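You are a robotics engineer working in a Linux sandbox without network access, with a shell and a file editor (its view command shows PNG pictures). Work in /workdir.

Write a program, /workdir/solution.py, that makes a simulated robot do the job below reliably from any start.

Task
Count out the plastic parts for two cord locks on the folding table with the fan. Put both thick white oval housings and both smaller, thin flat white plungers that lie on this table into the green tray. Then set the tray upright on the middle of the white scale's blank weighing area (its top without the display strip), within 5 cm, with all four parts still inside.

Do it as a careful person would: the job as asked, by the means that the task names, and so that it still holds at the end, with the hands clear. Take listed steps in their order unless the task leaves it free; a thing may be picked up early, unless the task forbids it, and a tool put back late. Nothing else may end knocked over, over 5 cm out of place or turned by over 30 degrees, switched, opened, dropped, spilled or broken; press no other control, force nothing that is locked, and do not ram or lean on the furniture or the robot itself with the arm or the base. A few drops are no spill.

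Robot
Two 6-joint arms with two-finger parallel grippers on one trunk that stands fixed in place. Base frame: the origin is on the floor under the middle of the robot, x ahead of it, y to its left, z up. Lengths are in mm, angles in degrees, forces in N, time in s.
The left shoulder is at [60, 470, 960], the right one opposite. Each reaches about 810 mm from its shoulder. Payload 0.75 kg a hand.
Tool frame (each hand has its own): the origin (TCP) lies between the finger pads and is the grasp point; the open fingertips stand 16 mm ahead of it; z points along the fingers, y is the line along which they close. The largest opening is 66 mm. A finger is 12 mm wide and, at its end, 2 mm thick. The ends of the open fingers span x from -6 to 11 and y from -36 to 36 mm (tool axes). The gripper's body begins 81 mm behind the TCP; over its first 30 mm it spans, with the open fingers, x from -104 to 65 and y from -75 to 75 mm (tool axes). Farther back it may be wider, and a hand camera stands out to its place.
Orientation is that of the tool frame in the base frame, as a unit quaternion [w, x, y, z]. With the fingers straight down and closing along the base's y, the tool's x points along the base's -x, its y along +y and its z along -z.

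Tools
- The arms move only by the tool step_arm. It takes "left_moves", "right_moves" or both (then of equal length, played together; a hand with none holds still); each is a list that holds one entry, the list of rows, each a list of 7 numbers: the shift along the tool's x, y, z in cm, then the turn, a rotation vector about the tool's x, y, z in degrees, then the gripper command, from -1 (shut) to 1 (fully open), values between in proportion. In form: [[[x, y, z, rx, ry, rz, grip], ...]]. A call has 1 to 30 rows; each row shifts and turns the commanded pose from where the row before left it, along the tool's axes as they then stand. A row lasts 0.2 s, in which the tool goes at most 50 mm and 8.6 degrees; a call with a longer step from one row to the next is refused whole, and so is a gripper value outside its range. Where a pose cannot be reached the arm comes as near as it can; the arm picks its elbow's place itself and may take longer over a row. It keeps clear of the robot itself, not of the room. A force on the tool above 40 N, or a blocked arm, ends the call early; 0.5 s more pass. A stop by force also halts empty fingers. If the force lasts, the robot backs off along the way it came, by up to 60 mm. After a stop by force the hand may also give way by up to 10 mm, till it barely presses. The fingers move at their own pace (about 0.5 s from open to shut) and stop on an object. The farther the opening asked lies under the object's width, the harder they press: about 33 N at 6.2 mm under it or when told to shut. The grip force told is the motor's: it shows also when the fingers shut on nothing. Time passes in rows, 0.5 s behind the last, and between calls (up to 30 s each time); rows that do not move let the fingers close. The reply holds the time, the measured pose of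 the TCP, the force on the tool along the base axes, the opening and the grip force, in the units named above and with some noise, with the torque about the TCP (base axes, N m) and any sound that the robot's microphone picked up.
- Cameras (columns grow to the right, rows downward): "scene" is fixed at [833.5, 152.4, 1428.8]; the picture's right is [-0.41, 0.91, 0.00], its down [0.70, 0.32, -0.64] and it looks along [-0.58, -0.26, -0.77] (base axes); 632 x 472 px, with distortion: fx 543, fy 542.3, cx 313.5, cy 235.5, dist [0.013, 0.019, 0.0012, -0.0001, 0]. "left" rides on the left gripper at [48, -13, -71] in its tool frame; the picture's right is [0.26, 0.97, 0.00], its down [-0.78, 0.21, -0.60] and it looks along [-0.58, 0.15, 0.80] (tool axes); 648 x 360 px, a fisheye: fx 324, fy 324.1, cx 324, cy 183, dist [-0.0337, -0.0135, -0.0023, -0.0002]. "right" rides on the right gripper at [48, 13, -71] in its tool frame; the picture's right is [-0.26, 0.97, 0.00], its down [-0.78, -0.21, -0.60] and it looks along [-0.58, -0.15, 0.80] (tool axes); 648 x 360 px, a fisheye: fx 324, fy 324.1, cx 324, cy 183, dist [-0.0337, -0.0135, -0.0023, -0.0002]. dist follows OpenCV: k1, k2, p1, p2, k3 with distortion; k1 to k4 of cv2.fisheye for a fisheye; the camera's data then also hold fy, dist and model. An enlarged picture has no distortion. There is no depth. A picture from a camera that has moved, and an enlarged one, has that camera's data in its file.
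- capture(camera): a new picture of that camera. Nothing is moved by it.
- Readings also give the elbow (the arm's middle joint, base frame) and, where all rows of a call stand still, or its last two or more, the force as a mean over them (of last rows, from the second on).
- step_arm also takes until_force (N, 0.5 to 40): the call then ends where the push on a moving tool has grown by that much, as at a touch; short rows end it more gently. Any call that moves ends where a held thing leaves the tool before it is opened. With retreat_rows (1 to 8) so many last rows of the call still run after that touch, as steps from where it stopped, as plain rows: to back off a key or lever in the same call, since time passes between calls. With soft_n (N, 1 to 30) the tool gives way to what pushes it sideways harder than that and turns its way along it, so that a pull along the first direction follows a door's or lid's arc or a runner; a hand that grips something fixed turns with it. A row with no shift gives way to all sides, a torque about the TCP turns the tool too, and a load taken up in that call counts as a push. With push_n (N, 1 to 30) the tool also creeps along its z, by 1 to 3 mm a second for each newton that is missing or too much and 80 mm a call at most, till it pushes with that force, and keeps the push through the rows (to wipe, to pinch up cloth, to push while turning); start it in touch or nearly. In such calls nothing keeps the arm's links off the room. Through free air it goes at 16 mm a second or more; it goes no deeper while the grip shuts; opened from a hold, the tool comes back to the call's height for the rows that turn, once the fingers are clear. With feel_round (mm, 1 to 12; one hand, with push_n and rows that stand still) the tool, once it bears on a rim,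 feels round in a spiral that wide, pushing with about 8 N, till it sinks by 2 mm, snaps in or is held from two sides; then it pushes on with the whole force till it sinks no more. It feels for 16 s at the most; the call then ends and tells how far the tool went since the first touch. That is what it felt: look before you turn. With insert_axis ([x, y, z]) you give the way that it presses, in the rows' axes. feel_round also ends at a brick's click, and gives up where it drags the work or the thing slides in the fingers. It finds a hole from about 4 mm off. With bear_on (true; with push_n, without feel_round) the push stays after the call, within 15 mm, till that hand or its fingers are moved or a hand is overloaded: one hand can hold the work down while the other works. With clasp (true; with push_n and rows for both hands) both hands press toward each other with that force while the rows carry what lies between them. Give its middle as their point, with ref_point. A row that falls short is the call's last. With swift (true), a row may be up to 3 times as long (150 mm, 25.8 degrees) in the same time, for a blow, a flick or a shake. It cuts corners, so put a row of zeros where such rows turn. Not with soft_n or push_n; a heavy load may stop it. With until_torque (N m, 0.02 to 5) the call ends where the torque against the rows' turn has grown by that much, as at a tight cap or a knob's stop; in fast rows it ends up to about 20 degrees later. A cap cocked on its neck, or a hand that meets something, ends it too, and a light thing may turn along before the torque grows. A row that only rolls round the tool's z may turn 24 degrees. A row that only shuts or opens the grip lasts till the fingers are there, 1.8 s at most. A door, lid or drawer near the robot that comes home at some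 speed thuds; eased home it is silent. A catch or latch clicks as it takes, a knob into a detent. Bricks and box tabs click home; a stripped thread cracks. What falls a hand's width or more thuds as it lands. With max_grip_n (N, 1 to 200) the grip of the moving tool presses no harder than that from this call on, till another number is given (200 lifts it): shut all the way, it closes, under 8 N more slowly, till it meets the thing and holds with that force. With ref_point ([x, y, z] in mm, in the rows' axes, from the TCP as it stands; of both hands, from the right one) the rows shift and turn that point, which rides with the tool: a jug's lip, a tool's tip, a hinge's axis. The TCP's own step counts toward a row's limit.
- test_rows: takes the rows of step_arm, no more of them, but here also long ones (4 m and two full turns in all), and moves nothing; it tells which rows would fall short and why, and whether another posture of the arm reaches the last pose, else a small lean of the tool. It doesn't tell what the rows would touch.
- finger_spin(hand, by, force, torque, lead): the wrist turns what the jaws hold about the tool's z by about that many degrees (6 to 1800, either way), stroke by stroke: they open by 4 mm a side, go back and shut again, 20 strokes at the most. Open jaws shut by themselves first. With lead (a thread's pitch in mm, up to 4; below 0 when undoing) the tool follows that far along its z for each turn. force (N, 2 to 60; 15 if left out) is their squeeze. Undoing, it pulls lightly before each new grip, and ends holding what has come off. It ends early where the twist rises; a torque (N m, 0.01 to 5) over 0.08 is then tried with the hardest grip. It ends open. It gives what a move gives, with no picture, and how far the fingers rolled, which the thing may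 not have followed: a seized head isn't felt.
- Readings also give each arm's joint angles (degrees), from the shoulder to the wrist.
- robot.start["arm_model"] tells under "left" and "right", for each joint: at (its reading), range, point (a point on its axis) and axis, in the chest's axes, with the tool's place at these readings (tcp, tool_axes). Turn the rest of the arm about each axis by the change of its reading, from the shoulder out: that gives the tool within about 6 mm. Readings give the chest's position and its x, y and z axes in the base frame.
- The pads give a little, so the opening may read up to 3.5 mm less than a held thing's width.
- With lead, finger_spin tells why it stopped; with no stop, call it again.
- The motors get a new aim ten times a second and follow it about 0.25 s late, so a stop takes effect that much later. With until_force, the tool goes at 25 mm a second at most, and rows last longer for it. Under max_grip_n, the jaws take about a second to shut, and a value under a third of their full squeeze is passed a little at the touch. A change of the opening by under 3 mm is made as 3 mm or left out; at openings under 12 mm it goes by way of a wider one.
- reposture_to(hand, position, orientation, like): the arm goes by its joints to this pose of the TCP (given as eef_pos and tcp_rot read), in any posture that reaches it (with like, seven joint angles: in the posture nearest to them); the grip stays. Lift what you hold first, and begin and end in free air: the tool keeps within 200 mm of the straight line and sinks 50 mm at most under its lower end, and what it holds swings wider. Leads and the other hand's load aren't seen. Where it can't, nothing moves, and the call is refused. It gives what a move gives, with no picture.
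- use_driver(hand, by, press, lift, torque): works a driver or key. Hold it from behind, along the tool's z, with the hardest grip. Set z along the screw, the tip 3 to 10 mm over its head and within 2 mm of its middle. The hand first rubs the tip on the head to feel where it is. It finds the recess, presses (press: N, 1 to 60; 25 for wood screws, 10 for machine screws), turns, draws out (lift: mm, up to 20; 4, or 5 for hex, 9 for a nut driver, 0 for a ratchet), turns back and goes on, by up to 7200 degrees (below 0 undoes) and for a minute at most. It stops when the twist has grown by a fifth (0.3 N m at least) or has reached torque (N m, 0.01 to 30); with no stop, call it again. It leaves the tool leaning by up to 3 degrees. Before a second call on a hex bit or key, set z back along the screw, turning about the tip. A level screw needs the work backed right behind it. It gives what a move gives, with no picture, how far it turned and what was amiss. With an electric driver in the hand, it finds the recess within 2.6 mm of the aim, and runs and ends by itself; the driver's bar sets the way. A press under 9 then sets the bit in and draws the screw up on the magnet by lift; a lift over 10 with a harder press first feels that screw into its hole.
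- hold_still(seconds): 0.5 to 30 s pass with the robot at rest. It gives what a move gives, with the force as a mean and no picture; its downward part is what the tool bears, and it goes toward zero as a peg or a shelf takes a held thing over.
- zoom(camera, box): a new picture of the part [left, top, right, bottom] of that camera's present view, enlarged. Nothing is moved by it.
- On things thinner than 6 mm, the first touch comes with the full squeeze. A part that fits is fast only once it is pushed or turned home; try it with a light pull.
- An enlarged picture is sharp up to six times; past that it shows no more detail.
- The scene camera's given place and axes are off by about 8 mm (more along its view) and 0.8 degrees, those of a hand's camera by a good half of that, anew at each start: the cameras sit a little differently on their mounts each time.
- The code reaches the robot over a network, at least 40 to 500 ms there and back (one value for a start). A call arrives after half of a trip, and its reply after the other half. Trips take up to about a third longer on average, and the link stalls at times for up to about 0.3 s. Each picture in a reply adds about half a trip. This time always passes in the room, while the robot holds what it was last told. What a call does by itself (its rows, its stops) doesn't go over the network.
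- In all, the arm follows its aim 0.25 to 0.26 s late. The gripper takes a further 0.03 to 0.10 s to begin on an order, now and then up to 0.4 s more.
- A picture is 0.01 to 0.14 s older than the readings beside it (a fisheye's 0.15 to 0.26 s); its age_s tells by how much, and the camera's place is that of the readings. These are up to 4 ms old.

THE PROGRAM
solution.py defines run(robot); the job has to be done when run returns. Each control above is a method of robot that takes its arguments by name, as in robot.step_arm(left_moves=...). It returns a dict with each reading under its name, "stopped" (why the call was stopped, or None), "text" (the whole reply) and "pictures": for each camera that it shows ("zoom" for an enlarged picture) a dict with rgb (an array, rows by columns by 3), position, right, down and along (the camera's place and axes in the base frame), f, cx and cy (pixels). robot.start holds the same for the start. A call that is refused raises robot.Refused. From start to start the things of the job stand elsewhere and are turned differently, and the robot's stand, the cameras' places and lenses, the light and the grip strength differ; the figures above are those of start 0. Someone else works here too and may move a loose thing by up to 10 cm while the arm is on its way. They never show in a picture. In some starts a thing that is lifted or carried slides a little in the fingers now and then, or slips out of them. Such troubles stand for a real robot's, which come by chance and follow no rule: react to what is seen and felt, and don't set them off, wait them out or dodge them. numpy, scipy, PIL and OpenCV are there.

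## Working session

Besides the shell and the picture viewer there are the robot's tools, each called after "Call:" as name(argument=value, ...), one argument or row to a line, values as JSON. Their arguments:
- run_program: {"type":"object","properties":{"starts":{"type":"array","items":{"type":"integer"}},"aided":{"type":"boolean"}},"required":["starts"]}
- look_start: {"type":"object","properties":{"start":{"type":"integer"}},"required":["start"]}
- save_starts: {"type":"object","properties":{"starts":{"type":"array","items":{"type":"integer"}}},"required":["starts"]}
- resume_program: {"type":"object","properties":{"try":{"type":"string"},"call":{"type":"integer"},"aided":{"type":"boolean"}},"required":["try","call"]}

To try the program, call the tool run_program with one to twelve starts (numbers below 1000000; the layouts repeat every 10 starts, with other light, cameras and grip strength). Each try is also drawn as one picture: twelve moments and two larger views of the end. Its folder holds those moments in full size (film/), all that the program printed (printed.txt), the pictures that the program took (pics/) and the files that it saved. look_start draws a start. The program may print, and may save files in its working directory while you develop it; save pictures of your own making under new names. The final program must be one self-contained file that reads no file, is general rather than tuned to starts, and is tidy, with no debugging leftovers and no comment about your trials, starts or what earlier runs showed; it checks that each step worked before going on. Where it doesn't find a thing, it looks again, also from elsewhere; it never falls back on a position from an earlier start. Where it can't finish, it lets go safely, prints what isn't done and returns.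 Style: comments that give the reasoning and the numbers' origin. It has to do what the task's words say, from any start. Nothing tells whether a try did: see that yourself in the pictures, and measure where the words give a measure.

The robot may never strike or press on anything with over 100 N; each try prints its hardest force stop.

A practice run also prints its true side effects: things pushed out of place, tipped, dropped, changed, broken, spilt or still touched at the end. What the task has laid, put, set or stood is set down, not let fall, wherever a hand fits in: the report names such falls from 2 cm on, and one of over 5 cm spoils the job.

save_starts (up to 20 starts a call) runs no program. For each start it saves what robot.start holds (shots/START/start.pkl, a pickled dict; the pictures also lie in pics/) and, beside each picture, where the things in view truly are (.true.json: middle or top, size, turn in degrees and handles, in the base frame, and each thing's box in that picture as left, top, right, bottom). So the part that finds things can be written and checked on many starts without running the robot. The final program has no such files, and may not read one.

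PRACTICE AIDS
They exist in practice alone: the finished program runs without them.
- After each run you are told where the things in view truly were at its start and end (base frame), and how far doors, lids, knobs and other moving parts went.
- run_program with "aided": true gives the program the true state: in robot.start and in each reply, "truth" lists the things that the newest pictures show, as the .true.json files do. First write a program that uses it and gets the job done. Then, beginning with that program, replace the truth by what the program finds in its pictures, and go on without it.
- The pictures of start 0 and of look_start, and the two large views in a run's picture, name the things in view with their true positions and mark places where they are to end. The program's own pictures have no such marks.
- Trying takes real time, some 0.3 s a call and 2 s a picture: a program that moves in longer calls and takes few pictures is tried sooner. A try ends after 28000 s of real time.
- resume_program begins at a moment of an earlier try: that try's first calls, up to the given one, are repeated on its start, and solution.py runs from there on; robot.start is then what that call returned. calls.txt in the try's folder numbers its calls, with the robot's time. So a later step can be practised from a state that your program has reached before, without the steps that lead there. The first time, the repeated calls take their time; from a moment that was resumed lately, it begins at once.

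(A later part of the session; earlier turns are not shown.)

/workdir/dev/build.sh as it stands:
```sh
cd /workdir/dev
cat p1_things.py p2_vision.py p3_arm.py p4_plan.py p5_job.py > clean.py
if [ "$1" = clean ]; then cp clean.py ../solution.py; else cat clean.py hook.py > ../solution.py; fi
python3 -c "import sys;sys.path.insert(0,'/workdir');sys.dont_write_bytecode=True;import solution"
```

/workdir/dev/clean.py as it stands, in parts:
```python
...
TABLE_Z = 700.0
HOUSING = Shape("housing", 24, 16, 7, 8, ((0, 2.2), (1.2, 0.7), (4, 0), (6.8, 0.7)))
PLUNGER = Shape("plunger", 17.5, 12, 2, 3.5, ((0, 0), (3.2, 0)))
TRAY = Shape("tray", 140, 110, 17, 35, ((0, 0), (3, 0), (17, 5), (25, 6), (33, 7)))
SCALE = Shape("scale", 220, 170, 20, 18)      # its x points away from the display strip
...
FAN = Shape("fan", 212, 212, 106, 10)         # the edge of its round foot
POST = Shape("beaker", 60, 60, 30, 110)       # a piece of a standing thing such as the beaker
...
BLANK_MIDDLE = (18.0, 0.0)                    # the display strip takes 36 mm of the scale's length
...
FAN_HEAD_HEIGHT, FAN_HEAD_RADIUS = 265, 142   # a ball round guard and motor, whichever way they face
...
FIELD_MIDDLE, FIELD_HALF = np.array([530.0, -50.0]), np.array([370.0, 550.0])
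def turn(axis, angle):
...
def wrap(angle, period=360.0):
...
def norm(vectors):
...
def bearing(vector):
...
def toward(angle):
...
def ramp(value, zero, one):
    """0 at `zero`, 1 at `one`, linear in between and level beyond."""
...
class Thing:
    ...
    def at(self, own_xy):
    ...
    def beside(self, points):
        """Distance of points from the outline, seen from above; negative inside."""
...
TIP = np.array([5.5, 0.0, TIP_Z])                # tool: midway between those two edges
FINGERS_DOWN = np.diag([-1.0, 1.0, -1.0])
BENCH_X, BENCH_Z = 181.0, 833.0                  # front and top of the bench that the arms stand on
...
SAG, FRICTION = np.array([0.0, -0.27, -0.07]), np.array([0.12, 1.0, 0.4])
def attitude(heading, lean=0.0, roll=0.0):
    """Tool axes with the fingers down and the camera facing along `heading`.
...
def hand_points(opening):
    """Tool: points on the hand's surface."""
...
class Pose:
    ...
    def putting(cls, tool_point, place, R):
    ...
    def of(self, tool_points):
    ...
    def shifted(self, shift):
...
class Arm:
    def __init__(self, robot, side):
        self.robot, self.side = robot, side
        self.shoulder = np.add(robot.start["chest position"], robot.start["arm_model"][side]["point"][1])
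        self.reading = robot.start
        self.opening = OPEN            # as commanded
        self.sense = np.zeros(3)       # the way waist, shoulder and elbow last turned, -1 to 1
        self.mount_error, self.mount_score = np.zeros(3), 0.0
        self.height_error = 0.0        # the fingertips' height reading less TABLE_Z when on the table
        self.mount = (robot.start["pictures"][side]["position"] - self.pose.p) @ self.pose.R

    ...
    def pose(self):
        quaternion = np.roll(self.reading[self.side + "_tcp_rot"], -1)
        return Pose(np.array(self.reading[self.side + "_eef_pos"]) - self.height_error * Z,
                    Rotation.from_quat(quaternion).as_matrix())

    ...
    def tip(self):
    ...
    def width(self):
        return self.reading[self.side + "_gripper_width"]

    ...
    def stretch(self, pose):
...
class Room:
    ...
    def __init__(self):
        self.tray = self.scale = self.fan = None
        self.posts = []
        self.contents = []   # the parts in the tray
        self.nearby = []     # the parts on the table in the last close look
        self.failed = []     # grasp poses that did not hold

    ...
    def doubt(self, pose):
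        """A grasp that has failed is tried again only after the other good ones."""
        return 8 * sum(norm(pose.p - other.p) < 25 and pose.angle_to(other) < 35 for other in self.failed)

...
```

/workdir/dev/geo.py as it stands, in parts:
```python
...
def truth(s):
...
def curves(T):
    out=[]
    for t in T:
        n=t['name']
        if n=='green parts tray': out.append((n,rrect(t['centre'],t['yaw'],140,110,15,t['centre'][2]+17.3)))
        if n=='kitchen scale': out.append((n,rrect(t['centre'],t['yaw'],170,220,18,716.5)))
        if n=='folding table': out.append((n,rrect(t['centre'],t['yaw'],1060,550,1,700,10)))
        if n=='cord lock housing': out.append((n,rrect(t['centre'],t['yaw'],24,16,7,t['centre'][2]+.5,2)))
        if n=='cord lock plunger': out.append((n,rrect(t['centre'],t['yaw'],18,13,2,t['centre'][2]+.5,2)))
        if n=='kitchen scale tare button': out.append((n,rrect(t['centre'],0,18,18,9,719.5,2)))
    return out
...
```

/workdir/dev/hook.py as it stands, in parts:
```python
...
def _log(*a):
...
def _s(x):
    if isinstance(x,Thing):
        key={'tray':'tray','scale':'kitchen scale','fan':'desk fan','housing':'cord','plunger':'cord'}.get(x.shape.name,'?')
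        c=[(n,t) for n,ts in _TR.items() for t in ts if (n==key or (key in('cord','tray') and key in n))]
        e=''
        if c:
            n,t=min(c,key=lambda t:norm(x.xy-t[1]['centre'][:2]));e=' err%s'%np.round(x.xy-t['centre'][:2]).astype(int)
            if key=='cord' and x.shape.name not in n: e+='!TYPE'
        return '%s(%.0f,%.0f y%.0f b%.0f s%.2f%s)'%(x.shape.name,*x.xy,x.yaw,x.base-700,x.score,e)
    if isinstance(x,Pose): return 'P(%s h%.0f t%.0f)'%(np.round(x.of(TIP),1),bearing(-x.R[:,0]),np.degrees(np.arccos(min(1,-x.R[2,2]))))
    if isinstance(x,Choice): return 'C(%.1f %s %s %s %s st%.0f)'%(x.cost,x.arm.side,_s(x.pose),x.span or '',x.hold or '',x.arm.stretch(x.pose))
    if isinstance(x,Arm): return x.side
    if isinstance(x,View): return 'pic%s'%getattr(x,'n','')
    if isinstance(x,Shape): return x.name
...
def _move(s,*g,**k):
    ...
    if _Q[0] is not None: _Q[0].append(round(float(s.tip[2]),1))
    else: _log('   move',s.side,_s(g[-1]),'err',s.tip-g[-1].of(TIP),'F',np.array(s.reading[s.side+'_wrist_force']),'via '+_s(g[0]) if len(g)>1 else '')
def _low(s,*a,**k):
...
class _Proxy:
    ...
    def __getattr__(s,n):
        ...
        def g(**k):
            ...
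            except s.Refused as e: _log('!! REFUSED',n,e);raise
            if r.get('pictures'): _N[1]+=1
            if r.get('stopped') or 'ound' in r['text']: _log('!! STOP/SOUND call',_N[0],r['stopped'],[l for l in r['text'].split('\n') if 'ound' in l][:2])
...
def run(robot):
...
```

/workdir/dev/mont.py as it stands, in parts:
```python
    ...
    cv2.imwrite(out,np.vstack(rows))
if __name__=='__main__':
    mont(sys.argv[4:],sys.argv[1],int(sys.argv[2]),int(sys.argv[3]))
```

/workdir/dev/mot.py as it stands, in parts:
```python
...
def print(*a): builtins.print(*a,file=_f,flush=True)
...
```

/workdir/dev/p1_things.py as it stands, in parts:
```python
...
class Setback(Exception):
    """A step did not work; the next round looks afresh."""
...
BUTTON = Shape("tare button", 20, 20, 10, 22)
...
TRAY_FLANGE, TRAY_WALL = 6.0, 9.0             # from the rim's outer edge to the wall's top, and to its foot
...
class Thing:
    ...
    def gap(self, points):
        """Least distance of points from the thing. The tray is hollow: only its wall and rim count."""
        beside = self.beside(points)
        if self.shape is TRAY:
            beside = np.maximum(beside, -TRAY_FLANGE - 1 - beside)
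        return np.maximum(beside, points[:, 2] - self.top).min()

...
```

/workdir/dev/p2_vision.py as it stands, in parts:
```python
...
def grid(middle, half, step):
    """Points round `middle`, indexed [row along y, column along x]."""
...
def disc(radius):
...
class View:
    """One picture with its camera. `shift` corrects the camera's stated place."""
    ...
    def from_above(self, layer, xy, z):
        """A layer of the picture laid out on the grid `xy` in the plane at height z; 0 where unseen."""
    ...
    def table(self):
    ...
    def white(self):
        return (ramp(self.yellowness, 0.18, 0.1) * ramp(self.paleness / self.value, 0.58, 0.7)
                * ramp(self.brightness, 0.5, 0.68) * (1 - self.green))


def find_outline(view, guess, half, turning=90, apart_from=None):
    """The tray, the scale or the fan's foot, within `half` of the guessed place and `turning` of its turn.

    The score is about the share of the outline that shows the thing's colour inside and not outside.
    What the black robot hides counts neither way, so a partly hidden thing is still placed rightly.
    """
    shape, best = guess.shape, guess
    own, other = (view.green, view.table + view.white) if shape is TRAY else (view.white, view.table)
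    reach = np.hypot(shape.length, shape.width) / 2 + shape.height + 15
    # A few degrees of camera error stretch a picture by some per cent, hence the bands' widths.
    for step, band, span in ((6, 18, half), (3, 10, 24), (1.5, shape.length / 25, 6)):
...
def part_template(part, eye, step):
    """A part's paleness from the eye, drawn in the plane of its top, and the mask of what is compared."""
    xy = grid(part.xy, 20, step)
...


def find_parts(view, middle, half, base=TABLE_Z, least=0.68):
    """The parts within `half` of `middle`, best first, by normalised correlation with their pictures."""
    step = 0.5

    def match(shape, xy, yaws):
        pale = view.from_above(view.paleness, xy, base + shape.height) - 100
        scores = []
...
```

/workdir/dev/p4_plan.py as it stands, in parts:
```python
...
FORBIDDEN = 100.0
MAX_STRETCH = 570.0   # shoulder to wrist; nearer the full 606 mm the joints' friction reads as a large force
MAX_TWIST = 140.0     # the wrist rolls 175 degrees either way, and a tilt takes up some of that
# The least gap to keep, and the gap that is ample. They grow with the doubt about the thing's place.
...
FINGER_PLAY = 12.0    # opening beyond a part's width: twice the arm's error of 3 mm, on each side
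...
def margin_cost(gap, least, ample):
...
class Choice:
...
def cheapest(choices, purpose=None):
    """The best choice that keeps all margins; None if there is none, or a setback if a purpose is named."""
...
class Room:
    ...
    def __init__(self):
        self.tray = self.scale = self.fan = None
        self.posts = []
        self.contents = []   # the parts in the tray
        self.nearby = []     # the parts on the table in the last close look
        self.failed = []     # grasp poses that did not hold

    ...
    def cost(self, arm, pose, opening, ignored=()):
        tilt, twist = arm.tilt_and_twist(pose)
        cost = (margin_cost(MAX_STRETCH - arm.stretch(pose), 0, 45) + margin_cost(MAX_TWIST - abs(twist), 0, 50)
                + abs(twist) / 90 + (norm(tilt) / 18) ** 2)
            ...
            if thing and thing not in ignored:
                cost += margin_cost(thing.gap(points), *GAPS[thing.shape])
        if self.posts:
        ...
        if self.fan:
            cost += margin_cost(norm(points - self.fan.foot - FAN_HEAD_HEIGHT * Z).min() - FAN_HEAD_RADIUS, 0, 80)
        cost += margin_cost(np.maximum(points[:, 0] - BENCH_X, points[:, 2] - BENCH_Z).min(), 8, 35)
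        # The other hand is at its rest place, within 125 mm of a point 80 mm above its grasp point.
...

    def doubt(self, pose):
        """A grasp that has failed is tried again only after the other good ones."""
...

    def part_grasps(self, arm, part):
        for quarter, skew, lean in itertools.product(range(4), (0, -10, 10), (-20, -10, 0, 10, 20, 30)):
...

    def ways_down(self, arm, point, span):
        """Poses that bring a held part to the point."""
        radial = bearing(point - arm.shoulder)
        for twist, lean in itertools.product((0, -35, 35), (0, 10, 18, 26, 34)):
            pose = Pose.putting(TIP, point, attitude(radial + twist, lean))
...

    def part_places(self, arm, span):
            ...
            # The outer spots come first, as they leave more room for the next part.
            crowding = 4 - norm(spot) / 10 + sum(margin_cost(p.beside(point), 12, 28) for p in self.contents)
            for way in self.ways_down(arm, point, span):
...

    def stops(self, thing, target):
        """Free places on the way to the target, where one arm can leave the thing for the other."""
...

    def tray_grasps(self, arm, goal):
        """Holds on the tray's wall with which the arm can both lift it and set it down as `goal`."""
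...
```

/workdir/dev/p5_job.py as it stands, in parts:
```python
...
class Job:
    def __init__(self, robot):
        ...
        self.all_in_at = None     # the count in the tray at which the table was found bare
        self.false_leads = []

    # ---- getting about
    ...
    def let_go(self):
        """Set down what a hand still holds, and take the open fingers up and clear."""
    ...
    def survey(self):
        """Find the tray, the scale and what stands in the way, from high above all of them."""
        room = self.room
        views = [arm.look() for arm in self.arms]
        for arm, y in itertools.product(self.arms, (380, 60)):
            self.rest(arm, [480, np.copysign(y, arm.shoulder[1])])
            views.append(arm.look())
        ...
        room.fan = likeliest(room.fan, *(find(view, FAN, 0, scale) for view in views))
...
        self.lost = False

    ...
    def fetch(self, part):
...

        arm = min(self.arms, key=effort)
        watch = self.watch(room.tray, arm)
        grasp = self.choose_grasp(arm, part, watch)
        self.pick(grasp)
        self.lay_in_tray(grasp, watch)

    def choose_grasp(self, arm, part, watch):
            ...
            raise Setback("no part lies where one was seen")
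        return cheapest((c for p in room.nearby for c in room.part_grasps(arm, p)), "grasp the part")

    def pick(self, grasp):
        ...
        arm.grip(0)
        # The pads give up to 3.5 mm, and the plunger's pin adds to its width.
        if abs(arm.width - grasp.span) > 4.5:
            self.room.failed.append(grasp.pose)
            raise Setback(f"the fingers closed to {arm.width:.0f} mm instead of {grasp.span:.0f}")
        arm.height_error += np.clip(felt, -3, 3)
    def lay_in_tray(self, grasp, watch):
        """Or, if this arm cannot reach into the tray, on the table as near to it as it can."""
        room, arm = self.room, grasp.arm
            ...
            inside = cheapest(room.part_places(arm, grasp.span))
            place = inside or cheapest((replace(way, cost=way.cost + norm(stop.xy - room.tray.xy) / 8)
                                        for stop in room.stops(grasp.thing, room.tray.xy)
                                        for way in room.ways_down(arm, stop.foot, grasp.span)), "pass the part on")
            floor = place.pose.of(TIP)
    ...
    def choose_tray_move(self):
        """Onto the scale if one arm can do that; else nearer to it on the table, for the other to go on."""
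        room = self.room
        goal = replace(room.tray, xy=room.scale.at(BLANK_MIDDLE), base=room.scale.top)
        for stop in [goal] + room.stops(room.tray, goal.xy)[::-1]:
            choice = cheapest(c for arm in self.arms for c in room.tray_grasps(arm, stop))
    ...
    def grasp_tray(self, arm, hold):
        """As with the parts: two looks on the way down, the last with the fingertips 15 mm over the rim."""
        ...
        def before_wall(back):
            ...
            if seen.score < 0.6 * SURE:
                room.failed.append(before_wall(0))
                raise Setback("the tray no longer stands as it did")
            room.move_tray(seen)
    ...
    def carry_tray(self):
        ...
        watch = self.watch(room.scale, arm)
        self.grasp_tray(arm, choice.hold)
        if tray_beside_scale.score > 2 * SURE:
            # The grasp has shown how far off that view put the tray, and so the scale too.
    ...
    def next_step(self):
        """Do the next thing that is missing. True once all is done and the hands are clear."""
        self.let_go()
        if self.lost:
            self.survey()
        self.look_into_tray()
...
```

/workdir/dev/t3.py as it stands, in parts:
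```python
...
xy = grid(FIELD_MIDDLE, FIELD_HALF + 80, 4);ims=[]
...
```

```bash
cd /workdir/dev; python3 - <<'EOF'
v=open('p2_vision.py').read()
v=v.replace('''                * ramp(self.brightness, 0.5, 0.68) * (1 - self.green))
''','''                * ramp(self.brightness, 0.5, 0.68) * (1 - self.green))

    def whiter_than_ground(self, middle, z):
        """The blue that a pixel has beyond the share which the ground round `middle` has.

        Yellow and green are both poor in blue, so this holds in glare and in shadow.
        """
        blue, rest = self.rgb[..., 2], self.rgb[..., :2].max(2) + 1
        share, lit = (self.from_above(layer, grid(middle, 28, 1.5), z) for layer in (blue / rest, self.value))
        ground = np.percentile(np.append(share[(lit > 100) & (share < 0.9)], 0), 70)
        ground = np.clip(ground + 0.03, 0.5, 0.85)
        return np.clip((blue - ground * rest) / (1 - ground), 0, blue)
''')
v=v.replace('''    step = 0.5

    def match(shape, xy, yaws):
        pale = view.from_above(view.paleness, xy''','''    step, white = 0.5, view.whiter_than_ground(middle, base)

    def match(shape, xy, yaws):
        pale = view.from_above(white, xy''').replace("A part's paleness from the eye","A part's whiteness from the eye")
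open('p2_vision.py','w').write(v)
j=open('p5_job.py').read()
j=j.replace('''        self.pick(grasp)
''','''        room.tried.append(grasp.pose)
        self.pick(grasp)
''').replace('''            self.room.failed.append(grasp.pose)
''','').replace('''                room.failed.append(before_wall(0))
''','').replace('''            room.failed.append(before_wall(0))
''','').replace('''        self.grasp_tray(arm, choice.hold)
''','''        room.tried.append(choice.pose)
        self.grasp_tray(arm, choice.hold)
''')
open('p5_job.py','w').write(j)
q=open('p4_plan.py').read()
q=q.replace("self.failed = []     # grasp poses that did not hold","self.tried = []      # the poses of all grasps so far").replace("self.failed","self.tried").replace('"""A grasp that has failed is tried again only after the other good ones."""','"""A grasp that comes up again has failed before, so it gives way to other good ones."""')
open('p4_plan.py','w').write(q)
EOF
sh build.sh
cat > mock.py <<'EOF'
import sys,io,contextlib,traceback,os,time
os.environ['OMP_NUM_THREADS']='1';os.environ['OPENBLAS_NUM_THREADS']='1'
HOOK='hook' in sys.argv
exec(open('/workdir/dev/clean.py').read())
from geo import truth
SAG=SAG*1e-3;FRICTION=FRICTION*1e-3
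W=None
class World:
    class Refused(Exception): pass
    def __init__(s,seed,trouble):
        g=s.g=np.random.default_rng(seed);s.ev=[];s.trouble=trouble
        if seed<10:
            T=truth(seed);f=lambda n:[t for t in T if t['name']==n and 'centre' in t]
            s.scale=Thing(SCALE,np.array(f('kitchen scale')[0]['centre'][:2]));t=f('green parts tray')[0];s.tray=Thing(TRAY,np.array(t['centre'][:2]),t['yaw'])
            s.parts=[]
            for sh in(HOUSING,PLUNGER):
                for t in f('cord lock '+sh.name):
                    if all(norm(p.xy-t['centre'][:2])>5 for p in s.parts): s.parts.append(Thing(sh,np.array(t['centre'][:2]),t['yaw']))
            s.o=s.scale.xy
        else:
            s.o=np.array([g.choice([420.,470,470,520]),g.choice([140.,140,190,190,240,290])]);s.scale=Thing(SCALE,s.o);s.parts=[];s.tray=None
            while 1:
                t=Thing(TRAY,s.o+[g.uniform(-80,10),g.uniform(-280,-165)],g.choice([0,90])+g.uniform(-25,25))
                if s.free(t) : s.tray=t;break
            for sh in(HOUSING,HOUSING,PLUNGER,PLUNGER):
                while 1:
                    t=Thing(sh,np.array([g.uniform(255,530),g.uniform(-380,200)]),g.uniform(0,360))
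                    if s.free(t) and min(norm(t.xy-[60,470]),norm(t.xy-[60,-470]))<565: s.parts.append(t);break
        s.fan=Thing(FAN,s.o+[219,-355]);s.beaker=s.o+[-70,-640]
        s.cmd={'left':Pose(np.array([399,125,942.]),attitude(0)),'right':Pose(np.array([420,-280,930.]),attitude(0))};s.act=dict(s.cmd)
        s.w={'left':66,'right':66};s.held={};s.calls=0;s.moves=int(trouble);s.slips=int(trouble);s.worst={}
        s.start=s.read(None);s.start.update({'chest position':[0,0,960.],'arm_model':{k:{'point':[0,[60,y,0]]} for k,y in(('left',470),('right',-470))},'pictures':{k:s.pic(k) for k in s.cmd}})
    def free(s,t,me=None):
        pts=t.at(grid(0,np.array([t.shape.length,t.shape.width])/2-3,3).reshape(-1,2))
        if (pts[:,0]<s.o[0]-238+0.105*(s.o[1]-pts[:,1])).any() or (pts[:,1]>s.o[1]+135).any(): return False
        if norm(pts-s.o-[219,-355]).min()<116 or norm(pts-s.o-[-70,-640]).min()<70 or (pts[:,1]<s.o[1]-640).any(): return False
        return all(o is me or o is None or o.beside(pts).min()>(4 if o in s.parts else 14) for o in [s.tray,s.scale,*s.parts] if not(me is s.tray and o in s.parts and me.beside(o.xy)<0))
    def pic(s,k):
        if k=='scene': p,R=np.array([400,0,1500.]),FINGERS_DOWN
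        else: a=s.act[k];p,R=a.of(np.array([48,-13 if k=='left' else 13,-71])),a.R@turn(Y,-36)
        return dict(rgb=np.zeros((40,64,3),np.uint8),position=p,right=R[:,1],down=-R[:,0],along=R[:,2],f=200,cx=32,cy=20)
    def read(s,st):
        r={'stopped':st,'text':''}
        for k,a in s.act.items(): r.update({k+'_eef_pos':list(a.p),k+'_tcp_rot':list(np.roll(Rotation.from_matrix(a.R).as_quat(),1)),k+'_gripper_width':s.w[k],k+'_wrist_force':[0,0,0]})
        return r
    def capture(s,camera): return {'pictures':{camera:s.pic(camera)},'text':''}
    def zoom(s,camera,box): assert box;return {'pictures':{'zoom':s.pic(camera)},'text':''}
    def settray(s,t):
        o=s.tray;s.parts=[replace(p,xy=t.at((p.xy-o.xy)@o.axes),yaw=p.yaw+t.yaw-o.yaw) if o.beside(p.xy)<-6 else p for p in s.parts];s.tray=t
    def step_arm(s,**kw):
        (k,rows),=kw.items();k=k[:-6];rows=np.array(rows[0]);s.calls+=1;g=s.g;st=None
        if norm(rows[:,:3]).max()>5 or norm(rows[:,3:6]).max()>8.6 or len(rows)>30: s.ev.append('REFUSED');raise s.Refused('long')
        for r in rows:
            c=s.cmd[k];c=s.cmd[k]=Pose(c.of(r[:3]*10),c.R@turn(r[3:6],1));tip=c.of(TIP);h=s.held.get(k)
            gr=lambda xy:718 if s.scale.beside(xy)<0 else 700
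            floor=gr(s.tray.xy)+h[2] if h and h[0]=='tray' else s.tray.base+3 if s.tray.beside(tip)<-6 else gr(tip)
            a=s.act[k]=c.shifted(max(0,floor-tip[2])*Z);tip=a.of(TIP);want=(r[6]+1)*33
            pts=a.of(hand_points(round(s.w[k])));ot=s.act['left' if k=='right' else 'right']
            for n,d in(('fan',norm(pts-s.fan.foot-265*Z).min()-142),('beaker',np.maximum(norm(pts[:,:2]-s.beaker)-36,pts[:,2]-805).min()),('bottle',np.maximum(norm(pts[:,:2]-s.beaker-[10,-150])-50,pts[:,2]-970).min()),('bench',np.maximum(pts[:,0]-181,pts[:,2]-833).min()),('hand',norm(pts-ot.of(-80*Z)).min()-125)): s.worst[n]=min(s.worst.get(n,999),int(d))
            if h:
                if h[0]=='tray': s.settray(replace(s.tray,xy=tip[:2]+h[1],base=tip[2]-h[2]))
                else: s.parts[h[0]]=replace(s.parts[h[0]],xy=tip[:2])
                slip=s.slips and g.random()<.008
                if want>s.w[k] or slip:
                    del s.held[k];s.w[k]=want
                    if h[0]=='tray': s.tray=replace(s.tray,base=gr(s.tray.xy))
                    if slip: s.slips-=1;s.ev.append('slip'+str(h[0]));st='slipped';break
            elif want<1 and s.w[k]>1:
                s.w[k]=0
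                if abs(s.tray.beside(tip)+8)<12 and tip[2]<s.tray.top-5: s.held[k]=('tray',s.tray.xy-tip[:2],tip[2]-s.tray.base);s.w[k]=2
                else:
                  for i,p in enumerate(s.parts):
                    if norm(p.xy-tip[:2])<7 and tip[2]<703: s.held[k]=(i,);s.w[k]=p.shape.width if abs(wrap(bearing(a.R[:,1])-p.yaw,180))>45 else p.shape.length
            else: s.w[k]=want
            if s.moves and len(rows)>4 and g.random()<.004:
                t=[s.tray,s.scale,s.parts[g.integers(4)]][g.integers(3)]
                if (t is s.scale and s.scale.beside(s.tray.xy)>60) or (t is s.tray and t.base==700 and not(h and h[0]=='tray')) or (t in s.parts and s.tray.beside(t.xy)>0 and not h):
                    for _ in range(20):
                        n=replace(t,xy=t.xy+g.uniform(40,100)*toward(g.uniform(0,360)),yaw=t.yaw+g.uniform(-25,25))
                        if s.free(n,t):
                            s.moves-=1;s.ev.append('moved %s %s'%(t.shape.name,np.round(n.xy)))
                            if t is s.tray: s.settray(n)
                            elif t is s.scale: s.scale=n
                            else: s.parts[s.parts.index(t)]=n
                            break
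        return s.read(st)
def find_outline(view,guess,half,turning=90,apart_from=None):
    t={TRAY:W.tray,SCALE:W.scale,FAN:W.fan}[guess.shape];d=wrap(t.yaw-guess.yaw,180)
    if (abs(t.xy-guess.xy)<=half).all() and abs(d)<=turning+6: return replace(guess,xy=t.xy+W.g.normal(0,1,2),yaw=guess.yaw+d,score=.7)
    return replace(guess,score=0.)
def face_scale(view,s): return replace(s,yaw=W.scale.yaw)
def find_posts(*a): return [Thing(POST,W.beaker+d) for d in([0,0],[10,10],[-10,10])]
def find_specks(view): return [p.xy+W.g.normal(0,4,2) for p in W.parts if W.tray.beside(p.xy)>0 and W.scale.beside(p.xy)>0]
def find_parts(view,middle,half,base=700.,least=0): return [replace(p,base=base,score=.9,xy=p.xy+W.g.normal(0,.5,2)) for p in W.parts if (abs(p.xy-middle)<=half).all()]
def find_mount_error(*a): return np.zeros(3),1.
View.box_round=lambda *a:[0,0,9,9]
if HOOK: os.chdir('/tmp');exec(open('/workdir/dev/hook.py').read())
def one(a):
    global W
    W=World(*a);o=io.StringIO();t=time.time();s0='scale %s tray %s'%(W.scale.xy,np.round(W.tray.xy))
    try:
        with contextlib.redirect_stdout(o): run(W)
    except Exception: return False,'%s CRASH %s'%(a,traceback.format_exc()[-500:]),W.worst
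    ok=norm(W.tray.xy-W.scale.at(BLANK_MIDDLE))<30 and all(W.tray.beside(p.xy)<-9 for p in W.parts) and 'Done' in o.getvalue()
    L=Counter(l[9:] for l in o.getvalue().split('\n') if 'Setback' in l)
    return ok and min(W.worst.values())>5 and sum(L.values())<4,'%s ok=%s %s %s %s out%s %s %.0fs'%(a,ok,s0,W.ev,dict(L),[np.round(p.xy).tolist() for p in W.parts if W.tray.beside(p.xy)>-9],{k:v for k,v in W.worst.items() if v<15},time.time()-t),W.worst
if __name__=='__main__':
    from multiprocessing import Pool
    a,b,tr=map(int,sys.argv[1:4])
    with Pool(2) as P: R=P.map(one,[(i,tr) for i in range(a,b)],1)
    for ok,m,w in R:
        if not ok or 'v' in sys.argv: print(m)
    print(sum(r[0] for r in R),'of',len(R),{k:min(r[2].get(k,999) for r in R) for k in R[0][2]})
EOF
time python3 mock.py 0 10 0 v hook
```

```text
(0, 0) ok=True scale [470. 190.] tray [441. -23.] [] {} out[] {} 4s
(1, 0) ok=True scale [470. 140.] tray [401. -37.] [] {} out[] {} 4s
(2, 0) ok=True scale [470. 140.] tray [ 463. -114.] [] {} out[] {} 4s
(3, 0) ok=True scale [470. 190.] tray [442.   2.] [] {} out[] {} 4s
(4, 0) ok=True scale [420. 140.] tray [407. -51.] [] {} out[] {'fan': 2} 4s
(5, 0) ok=True scale [470. 190.] tray [464. -31.] [] {} out[] {} 4s
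(6, 0) ok=True scale [520. 190.] tray [500. -29.] [] {'there is no safe way to pass the part on': 1} out[] {} 4s
(7, 0) ok=True scale [420. 190.] tray [376. -74.] [] {} out[] {} 4s
(8, 0) ok=True scale [520. 240.] tray [478.  -2.] [] {} out[] {} 4s
(9, 0) ok=True scale [470. 290.] tray [432.  34.] [] {} out[] {} 4s
9 of 10 {'fan': 2, 'beaker': 45, 'bottle': 88, 'bench': 18, 'hand': 73}
real	0m21.227s
user	0m41.657s
sys	0m0.043s
```

```bash
cd /workdir/dev; sed -i 's/np.array(\[420,-280,930.\])/np.array([350,-280,930.])/' mock.py; python3 mock.py 6 7 0 hook >/dev/null; grep -E "fetch|cheapest|!!" /tmp/log.txt | cut -c1-130 | head -14; time python3 mock.py 10 70 0
```

```text
   cheapest -> C(1.6 right P([425.5 -75.8 835.3] h45 t10)   st513)
>> fetch  housing(391,27 y169 b0 s0.90) call 17 t=0
   cheapest -> C(1.6 right P([346.9 -15.6 794.2] h56 t10)   st508)
   cheapest -> C(4.3 right P([391.5  27.  700. ] h79 t20) 24  st538)
   cheapest -> C(11.2 right P([507.4 -31.2 703. ] h44 t26)   st540)
   cheapest -> C(1.6 right P([424.1 -77.6 835.3] h45 t10)   st511)
>> fetch  housing(392,-278 y36 b0 s0.90) call 59 t=0
   cheapest -> C(-0.9 right P([ 364.5 -279.1  809. ] h30 t10)   st407)
   cheapest -> C(0.1 right P([ 391.9 -278.6  700. ] h36 t0) 16  st391)
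   cheapest -> C(15.3 right P([483.2 -62.2 703. ] h79 t10)   st563)
   cheapest -> C(1.6 right P([424.6 -78.  835.3] h45 t10)   st511)
>> fetch  plunger(433,-170 y-17 b0 s0.90) call 101 t=0
   cheapest -> C(-0.8 right P([ 406.  -174.8  809. ] h39 t10)   st501)
   cheapest -> C(0.4 right P([ 434.4 -168.4  700. ] h73 t0) 17.5  st487)
(11, 0) ok=True scale [420. 140.] tray [385. -71.] [] {} out[] {'fan': 4} 4s
(12, 0) ok=True scale [470. 140.] tray [ 475. -118.] [] {} out[] {'fan': 5} 5s
(13, 0) ok=False scale [520. 290.] tray [517. 103.] [] {'there is no safe way to pass the part on': 17, 'there is no safe way to grasp the part': 2} out[[502.0, -13.0], [323.0, 70.0], [403.0, 48.0], [380.0, 45.0]] {} 14s
(15, 0) ok=False scale [520. 240.] tray [513.  -0.] [] {'there is no safe way to pass the part on': 18} out[[444.0, 99.0], [354.0, -39.0], [475.0, -230.0]] {} 14s
(17, 0) ok=False scale [470. 290.] tray [404.  74.] [] {'there is no safe way to pass the part on': 17} out[[391.0, -38.0], [492.0, -178.0]] {} 18s
(19, 0) ok=False scale [470. 190.] tray [473. -59.] [] {'there is no safe way to pass the part on': 20} out[[454.0, 72.0], [375.0, -142.0], [377.0, -5.0], [381.0, 71.0]] {} 15s
(24, 0) ok=False scale [470. 140.] tray [426. -74.] [] {'there is no safe way to pass the part on': 17} out[[340.0, 132.0]] {'bench': 13} 18s
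(25, 0) ok=True scale [470. 140.] tray [ 390. -115.] [] {} out[] {'fan': -15} 5s
(28, 0) ok=False scale [470. 290.] tray [470.  98.] [] {'there is no safe way to pass the part on': 8, 'there is no safe way to grasp the part': 10} out[[491.0, -31.0], [398.0, -19.0], [296.0, -180.0]] {} 12s
(31, 0) ok=True scale [470. 290.] tray [396.  87.] [] {} out[] {'fan': 5} 7s
(37, 0) ok=True scale [420. 240.] tray [400. -32.] [] {} out[] {'fan': 0} 5s
(50, 0) ok=False scale [520. 240.] tray [515.  23.] [] {'there is no safe way to pass the part on': 16} out[[469.0, -60.0], [452.0, -62.0], [371.0, -163.0], [385.0, 73.0]] {} 17s
(55, 0) ok=False scale [520. 240.] tray [518. -15.] [] {'there is no safe way to pass the part on': 16} out[[472.0, -139.0], [485.0, -121.0], [344.0, 107.0]] {} 15s
47 of 60 {'fan': -15, 'beaker': 14, 'bottle': 55, 'bench': 11, 'hand': 52}
real	3m15.925s
user	6m28.577s
sys	0m0.068s
```

```bash
cd /workdir/dev; python3 - <<'EOF'
v=open('p2_vision.py').read()
a=v.index('def find_posts');b=v.index('def find_specks')
v=v[:a]+'''def find_table(views, xy):
    """How far inside the table's edge each point of a 4 mm grid lies; small things on it count as table."""
    bare = np.any([view.from_above(view.table * (view.yellowness > 0.3), xy, TABLE_Z) > 0.5 for view in views], 0)
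    top = ndimage.binary_fill_holes(cv2.morphologyEx(bare.astype(np.uint8), cv2.MORPH_CLOSE, disc(15)))
    return 4 * ndimage.distance_transform_edt(top)


def find_posts(views, xy, open_table):
    """Where white things stand up from the open table.

    From its foot to 90 mm up such a place looks white in some steep view (in a flat one the table's own
    glare would too), and no view shows the table through it.
    """
    standing, empty = np.zeros((2, *xy.shape[:2]), bool)
    for view in views:
        whitish = (view.paleness > 0.55 * view.value) & (view.brightness > 0.4) & (view.yellowness < 0.22)
        whitish = ndimage.binary_fill_holes(whitish & (view.green < 0.5))
        column = np.all([view.from_above(whitish, xy, TABLE_Z + h) > 0.5 for h in (20, 45, 70, 90)], 0)
        standing |= ndimage.binary_erosion(column, disc(2)) & (norm(xy - view.position[:2]) < 300)
        empty |= ndimage.binary_erosion(view.from_above(view.table, xy, TABLE_Z + 50) > 0.5, disc(2))
    places = xy[standing & open_table & ~empty]
    return [Thing(POST, place) for place in 20.0 * np.unique(np.round(places / 20), axis=0)]


'''+v[b:]
open('p2_vision.py','w').write(v)

q=open('p4_plan.py').read()
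i=q.index('    def stops');j=q.index('    def tray_grasps')
q=q[:i]+'''    def stops(self, thing):
        """Free places where one arm can leave the thing for the other, the easiest for both first."""
        room_needed = thing.shape.length / 2 + 40
        free = self.inland > room_needed
        for other in (self.tray, self.scale, *self.nearby):
            if other is not thing:
                free &= other.beside(self.places) > room_needed
        places = self.places[::5, ::5][free[::5, ::5]]
        reach = np.hypot(places[:, 0], np.abs(places[:, 1]) + SHOULDER_Y)
        return [replace(thing, xy=xy, base=TABLE_Z) for xy in places[np.argsort(reach)]
                if norm(xy - thing.xy) > 30][:30]

'''+q[j:]
q=q.replace('''        self.posts = []
''','''        self.posts = []
        self.places = grid(FIELD_MIDDLE, FIELD_HALF + 80, 4)
        self.inland = None   # how far inside the table's edge these places lie
''')
q=q.replace("MAX_STRETCH = 570.0   #","SHOULDER_Y = 470.0\nMAX_STRETCH = 582.0   #").replace("margin_cost(MAX_STRETCH - arm.stretch(pose), 0, 45) +","2 * margin_cost(MAX_STRETCH - arm.stretch(pose), 0, 45) +")
q=q.replace("cost += margin_cost(norm(points - self.fan.foot - FAN_HEAD_HEIGHT * Z).min() - FAN_HEAD_RADIUS, 0, 80)","head = self.fan.foot + FAN_HEAD_HEIGHT * Z\n            cost += 3 * margin_cost(norm(points - head).min() - FAN_HEAD_RADIUS, 0, 70)")
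q=q.replace("sum(margin_cost(p.beside(point), 12, 28) for p in self.contents)","sum(50 * ramp(p.beside(point), 28, 0) ** 2 for p in self.contents)")
q=q.replace("itertools.product((0, -35, 35), (0, 10, 18, 26, 34))","itertools.product((0, -30, 30), (0, 10, 17, 24, 31))")
open('p4_plan.py','w').write(q)

j=open('p5_job.py').read()
j=j.replace('''        room.posts = find_posts(views[:-1], filter(None, (tray, scale, room.fan)))
''','''        room.inland = find_table(views, room.places)
        open_table = np.all([room.inland > 0] + [t.beside(room.places) > 45 for t in (tray, scale, room.fan) if t], 0)
        room.posts = find_posts(views[:-1], room.places, open_table)
''')
j=j.replace('''            place = inside or cheapest((replace(way, cost=way.cost + norm(stop.xy - room.tray.xy) / 8)
                                        for stop in room.stops(grasp.thing, room.tray.xy)
''','''            place = inside or cheapest((replace(way, cost=way.cost + rank)
                                        for rank, stop in enumerate(room.stops(grasp.thing))
''').replace("on the table as near to it as it can","on the table for the other arm").replace("[goal] + room.stops(room.tray, goal.xy)[::-1]","[goal] + room.stops(room.tray)").replace("else nearer to it on the table, for the other to go on","else to a place on the table from which the other can")
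j=j.replace('''        room = self.room
        room.nearby = []

        def effort''','''        room = self.room

        def effort''').replace('''        self.let_go()
        if self.lost:''','''        self.let_go()
        self.room.nearby = []
        if self.lost:''')
open('p5_job.py','w').write(j)
m=open('mock.py').read()
m=m.replace("def find_specks(","def find_table(views,xy): return np.minimum(xy[...,0]-(W.o[0]-248+0.105*(W.o[1]-xy[...,1])),W.o[1]+140-xy[...,1]).clip(0)\ndef find_specks(")
m=m.replace(": s.worst[n]=min(s.worst.get(n,999),int(d))",":\n                s.worst[n]=min(s.worst.get(n,999),int(d))\n                if HOOK and d<6: _log('!! NEAR',n,int(d),_s(a))")
open('mock.py','w').write(m)
EOF
sh build.sh; time python3 mock.py 10 70 0
```

```text
(11, 0) ok=True scale [420. 140.] tray [385. -71.] [] {} out[] {'fan': 4, 'bench': 10} 5s
59 of 60 {'fan': 4, 'beaker': 14, 'bottle': 55, 'bench': 10, 'hand': 23}
real	2m41.325s
user	5m19.804s
sys	0m0.431s
```

```bash
cd /workdir/dev; python3 mock.py 11 12 0 hook > /dev/null; grep -B3 -A2 -m1 NEAR /tmp/log.txt | cut -c1-150; time python3 mock.py 0 100 1 | cut -c1-330
```

```text
   grip right 0 -> 16 P([ 510.2 -339.5  700. ] h47 t30)
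>> lay_in_tray  C(13.8 right P([ 510.5 -339.5  700. ] h47 t30) 16  st390)  call 38 t=0
   cheapest -> C(2.9 right P([398.9 -55.6 703. ] h21 t10)   st510)
!! NEAR fan 4 P([ 510.2 -339.5  748. ] h47 t30)
   move right P([ 510.2 -339.5  750. ] h47 t30) err [ 0.  0. -2.] F [0 0 0] 
   move right P([398.9 -55.6 750. ] h21 t10) err [-0.  0. -0.] F [0 0 0] via P([ 334.4 -277.7  748.8] h33 t20)
(4, 1) ok=True scale [420. 140.] tray [407. -51.] ['moved tray [483. -88.]', 'slip1'] {'slipped': 1} out[] {'fan': -5} 9s
(11, 1) ok=True scale [420. 140.] tray [385. -71.] ['moved scale [475. 151.]', 'slip3'] {'slipped': 1} out[] {'fan': 3, 'bench': 11} 7s
(37, 1) ok=True scale [420. 240.] tray [400. -32.] ['slip2', 'moved tray [466.   1.]'] {'slipped': 1} out[] {'fan': 0} 6s
(38, 1) ok=True scale [420. 190.] tray [362.  -7.] ['moved scale [343. 192.]', 'slip2'] {'slipped': 1, 'there is no safe way to grasp the part': 8} out[] {'bench': 7} 12s
(40, 1) ok=False scale [470. 240.] tray [452.  68.] ['slip1', 'moved tray [386.   4.]'] {'slipped': 1, 'there is no safe way to grasp the part': 17} out[[298.0, -2.0], [354.0, -221.0]] {'bench': 14} 17s
(50, 1) ok=True scale [520. 240.] tray [515.  23.] ['moved tray [536. -36.]'] {} out[] {'fan': 3} 4s
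(60, 1) ok=True scale [420. 140.] tray [ 342. -134.] ['slip3', 'moved scale [353. 116.]'] {'there is no safe way to grasp the part': 7, 'slipped': 1} out[] {'bench': 9} 9s
(73, 1) ok=False scale [520. 190.] tray [467. -59.] ['moved tray [547. -65.]', 'slip3'] {'slipped': 1, 'a part is nowhere to be seen': 14} out[[498.0, -60.0]] {'beaker': 5} 45s
(84, 1) ok=False scale [470. 240.] tray [471.  46.] ['moved plunger [282.  81.]', 'slip3'] {'slipped': 1, 'a part is nowhere to be seen': 16} out[[450.0, -15.0]] {} 49s
(85, 1) ok=True scale [470. 140.] tray [432. -87.] ['moved tray [384. -69.]'] {} out[] {'fan': 1, 'bench': 0} 5s
(87, 1) ok=True scale [470. 190.] tray [461. -70.] ['moved tray [534. -12.]', 'slip1'] {'slipped': 1} out[] {'fan': 0} 15s
(95, 1) ok=True scale [470. 190.] tray [472. -64.] ['slip0', 'moved tray [ 491. -154.]'] {'slipped': 1} out[] {'fan': -16, 'bench': 8} 8s
88 of 100 {'fan': -16, 'beaker': 5, 'bottle': 28, 'bench': 0, 'hand': 23}
real	6m18.881s
user	12m30.558s
sys	0m0.570s
```

```bash
cd /workdir/dev; python3 mock.py 85 86 1 hook > /dev/null; grep -B3 -A4 -m1 "NEAR bench" /tmp/log.txt | cut -c1-150;  python3 mock.py 95 96 1 hook > /dev/null; grep -B2 -A12 -m1 "NEAR fan" /tmp/log.txt | cut -c1-130 | uniq -w 12
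```

```text
   find_parts pic25 -> [housing(305,-74 y51 b0 s0.90)]
   cheapest -> C(19.5 right P([305.1 -74.4 700. ] h51 t30) 16  st370)
>> pick  C(19.5 right P([305.1 -74.4 700. ] h51 t30) 16  st370) call 65 t=0
!! NEAR bench 5 P([286.3 -97.9 752. ] h51 t30)
!! NEAR bench 5 P([286.3 -97.9 752. ] h51 t30)
   move right P([286.3 -97.9 752. ] h51 t30) err [-0. -0. -0.] F [0 0 0] via P([342.9 -93.2 779.5] h55 t10)
!! NEAR bench 0 P([293.8 -88.5 731.2] h51 t30)
!! NEAR bench 0 P([293.8 -88.5 731.2] h51 t30)
   cheapest -> C(45.8 right P([ 527.9 -147.2  703. ] h5 t31)   st484)
   move right P([ 363.9 -362.8  750. ] h-60 t30) err [ 0.  0. -2.] F [0 0 0] 
!! NEAR fan 0 P([ 514.4 -154.4  749.9] h2 t30)
   move right P([ 527.9 -147.2  750. ] h5 t31) err [-0. -0. -0.] F [0 0 0] via P([ 325.2 -254.6  748.8] h-28 t26)
   find_outline pic52 -> tray(493,-155 y-3 b0 s0.70)
   follow -> None
!! NEAR fan -6 P([ 527.9 -147.2  741.2] h5 t31)
   move right P([ 527.9 -147.2  715. ] h5 t31) err [-0. -0. -0.] F [0 0 0] 
   touch right [715.0, 713.0, 711.0, 709.0, 707.0, 705.0, 703.0, 703.0, 703.0] xyerr [-0. -0.] z 703.0 F [0 0 0]
   grip right 28 -> 27.5 P([ 527.9 -147.2  703. ] h5 t31)
>> next_step  call 174 t=0
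```

```bash
cd /workdir/dev; python3 - <<'EOF'
p=open('p1_things.py').read()
p=p.replace('''        """Least distance of points from the thing. The tray is hollow: only its wall and rim count."""
        beside = self.beside(points)
        if self.shape is TRAY:
''','''        """Least distance of points from the thing. If they reach into the tray, only its wall counts."""
        beside = self.beside(points)
        if self.shape is TRAY and beside[np.argmin(points[:, 2])] < -TRAY_WALL:
''')
open('p1_things.py','w').write(p)
q=open('p4_plan.py').read()
i=q.index('    def part_grasps');j=q.index('    def ways_down')
q=q[:i]+'''    def part_grasps(self, arm, part, skews=(0, -10, 10)):
        """Across or along the part. The fingers turn it straight if they come down askew."""
        shape = part.shape
        for quarter, skew, lean in itertools.product(range(4), skews, (-20, -10, 0, 10, 20, 30)):
            span = round(np.abs(toward(90 * quarter + skew)) @ [shape.width, shape.length]
                         - 2 * shape.corner * (np.abs(toward(skew)).sum() - 1))
            pose = Pose.putting(TIP, part.foot, attitude(part.yaw + 90 * quarter + skew, lean))
            # The housing's ends are round, and the plunger has its pin on a long side.
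            uneven = quarter % 2 == (shape is HOUSING)
            cost = max(self.cost(arm, pose.shifted(-back * pose.R[:, 2]), span + FINGER_PLAY, [part])
                       for back in (0, 20, 40, 60))
            yield Choice(cost + 2 * uneven + (skew / 7) ** 2 + self.doubt(pose), arm, pose, part, span)

'''+q[j:]
q=q.replace('''            head = self.fan.foot + FAN_HEAD_HEIGHT * Z
            cost += 3 * margin_cost(norm(points - head).min() - FAN_HEAD_RADIUS, 0, 70)
''','''            # The hand also has to come down to the pose, from 60 mm above.
            heads = self.fan.foot + (FAN_HEAD_HEIGHT - np.array([[0], [30], [60]])) * Z
            cost += 3 * margin_cost(norm(points[:, None] - heads).min() - FAN_HEAD_RADIUS, -5, 65)
''').replace("points[:, 2] - BENCH_Z).min(), 8, 35)","points[:, 2] - BENCH_Z).min(), 12, 40)")
q=q.replace('''GAPS = {HOUSING: (1.5, 8), PLUNGER: (1.5, 8), TRAY: (3, 14), SCALE: (3, 12), BUTTON: (4, 15), FAN: (5, 35)}''',
'''GAPS = {HOUSING: (-2, 8), PLUNGER: (-2, 8), TRAY: (-3, 14), SCALE: (-1, 12), BUTTON: (3, 15), FAN: (3, 35)}''')
q=q.replace("# The least gap to keep, and the gap that is ample. They grow with the doubt about the thing's place.","# The least gap and the gap that is ample. Where there is no other way, a finger may graze a light thing.")
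q=q.replace("cost += margin_cost(thing.gap(points), *GAPS[thing.shape])","cost += 3 * margin_cost(thing.gap(points), *GAPS[thing.shape])")
open('p4_plan.py','w').write(q)
j=open('p5_job.py').read()
j=j.replace('''        return cheapest((c for p in room.nearby for c in room.part_grasps(arm, p)), "grasp the part")''','''        skews = (0, -10, 10, -22, 22, -36, 36)
        return cheapest((c for p in room.nearby for c in room.part_grasps(arm, p, skews)), "grasp the part")''')
j=j.replace('''        # The pads give up to 3.5 mm, and the plunger's pin adds to its width.
        if abs(arm.width - grasp.span) > 4.5:
            raise Setback(f"the fingers closed to {arm.width:.0f} mm instead of {grasp.span:.0f}")''','''        # The pads give up to 3.5 mm, and the plunger's pin adds 2 mm to its width.
        if not part.shape.width - 4 < arm.width < grasp.span + 3:
            raise Setback(f"the fingers closed to {arm.width:.0f} mm, which is not the {part.shape.name}")''')
j=j.replace('''        arm = min(self.arms, key=effort)
''','''        # An arm that has been here before has failed, so the other gets its turn if it is not much worse.
        arm = min(self.arms, key=lambda arm: effort(arm) + 25 * sum(
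            visitor is arm and norm(xy - part.xy) < 12 for visitor, xy in self.visits))
        self.visits.append((arm, part.xy))
''').replace('''        self.false_leads = []
''','''        self.visits = []          # which arm went where for a part
        self.false_leads = []     # where it then saw none
''')
open('p5_job.py','w').write(j)
m=open('mock.py').read()
m=m.replace("if slip: s.slips-=1;","if slip and h[0]!='tray' and -20<s.tray.beside(tip)<3:\n                        p=s.parts[h[0]];u=(p.xy-s.tray.xy)/norm(p.xy-s.tray.xy);s.parts[h[0]]=replace(p,xy=p.xy+u*(5-s.tray.beside(tip)))\n                    if slip: s.slips-=1;")
open('mock.py','w').write(m)
EOF
sh build.sh; python3 mock.py 0 10 0 hook; for s in 38 40 60 73 84 85 95; do python3 mock.py $s $((s+1)) 1 v | head -1| cut -c1-300; done
```

```text
10 of 10 {'fan': 31, 'beaker': 37, 'bottle': 99, 'bench': 26, 'hand': 61}
(38, 1) ok=True scale [420. 190.] tray [362.  -7.] ['moved scale [343. 192.]', 'slip2'] {'slipped': 1} out[] {'bench': 13} 10s
(40, 1) ok=True scale [470. 240.] tray [452.  68.] ['slip1', 'moved tray [386.   4.]'] {'slipped': 1} out[] {} 9s
(60, 1) ok=True scale [420. 140.] tray [ 342. -134.] ['slip0'] {'slipped': 1} out[] {'bench': 12} 9s
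(73, 1) ok=True scale [520. 190.] tray [467. -59.] ['moved tray [547. -65.]', 'slip3'] {'slipped': 1} out[] {} 9s
(84, 1) ok=True scale [470. 240.] tray [471.  46.] ['moved plunger [282.  81.]', 'slip2'] {'slipped': 1} out[] {} 9s
(85, 1) ok=True scale [470. 140.] tray [432. -87.] ['moved tray [384. -69.]'] {} out[] {'fan': 3, 'bench': 14} 6s
(95, 1) ok=True scale [470. 190.] tray [472. -64.] ['slip0', 'moved tray [ 491. -154.]'] {'slipped': 1} out[] {'fan': -2, 'bench': 8} 10s
```

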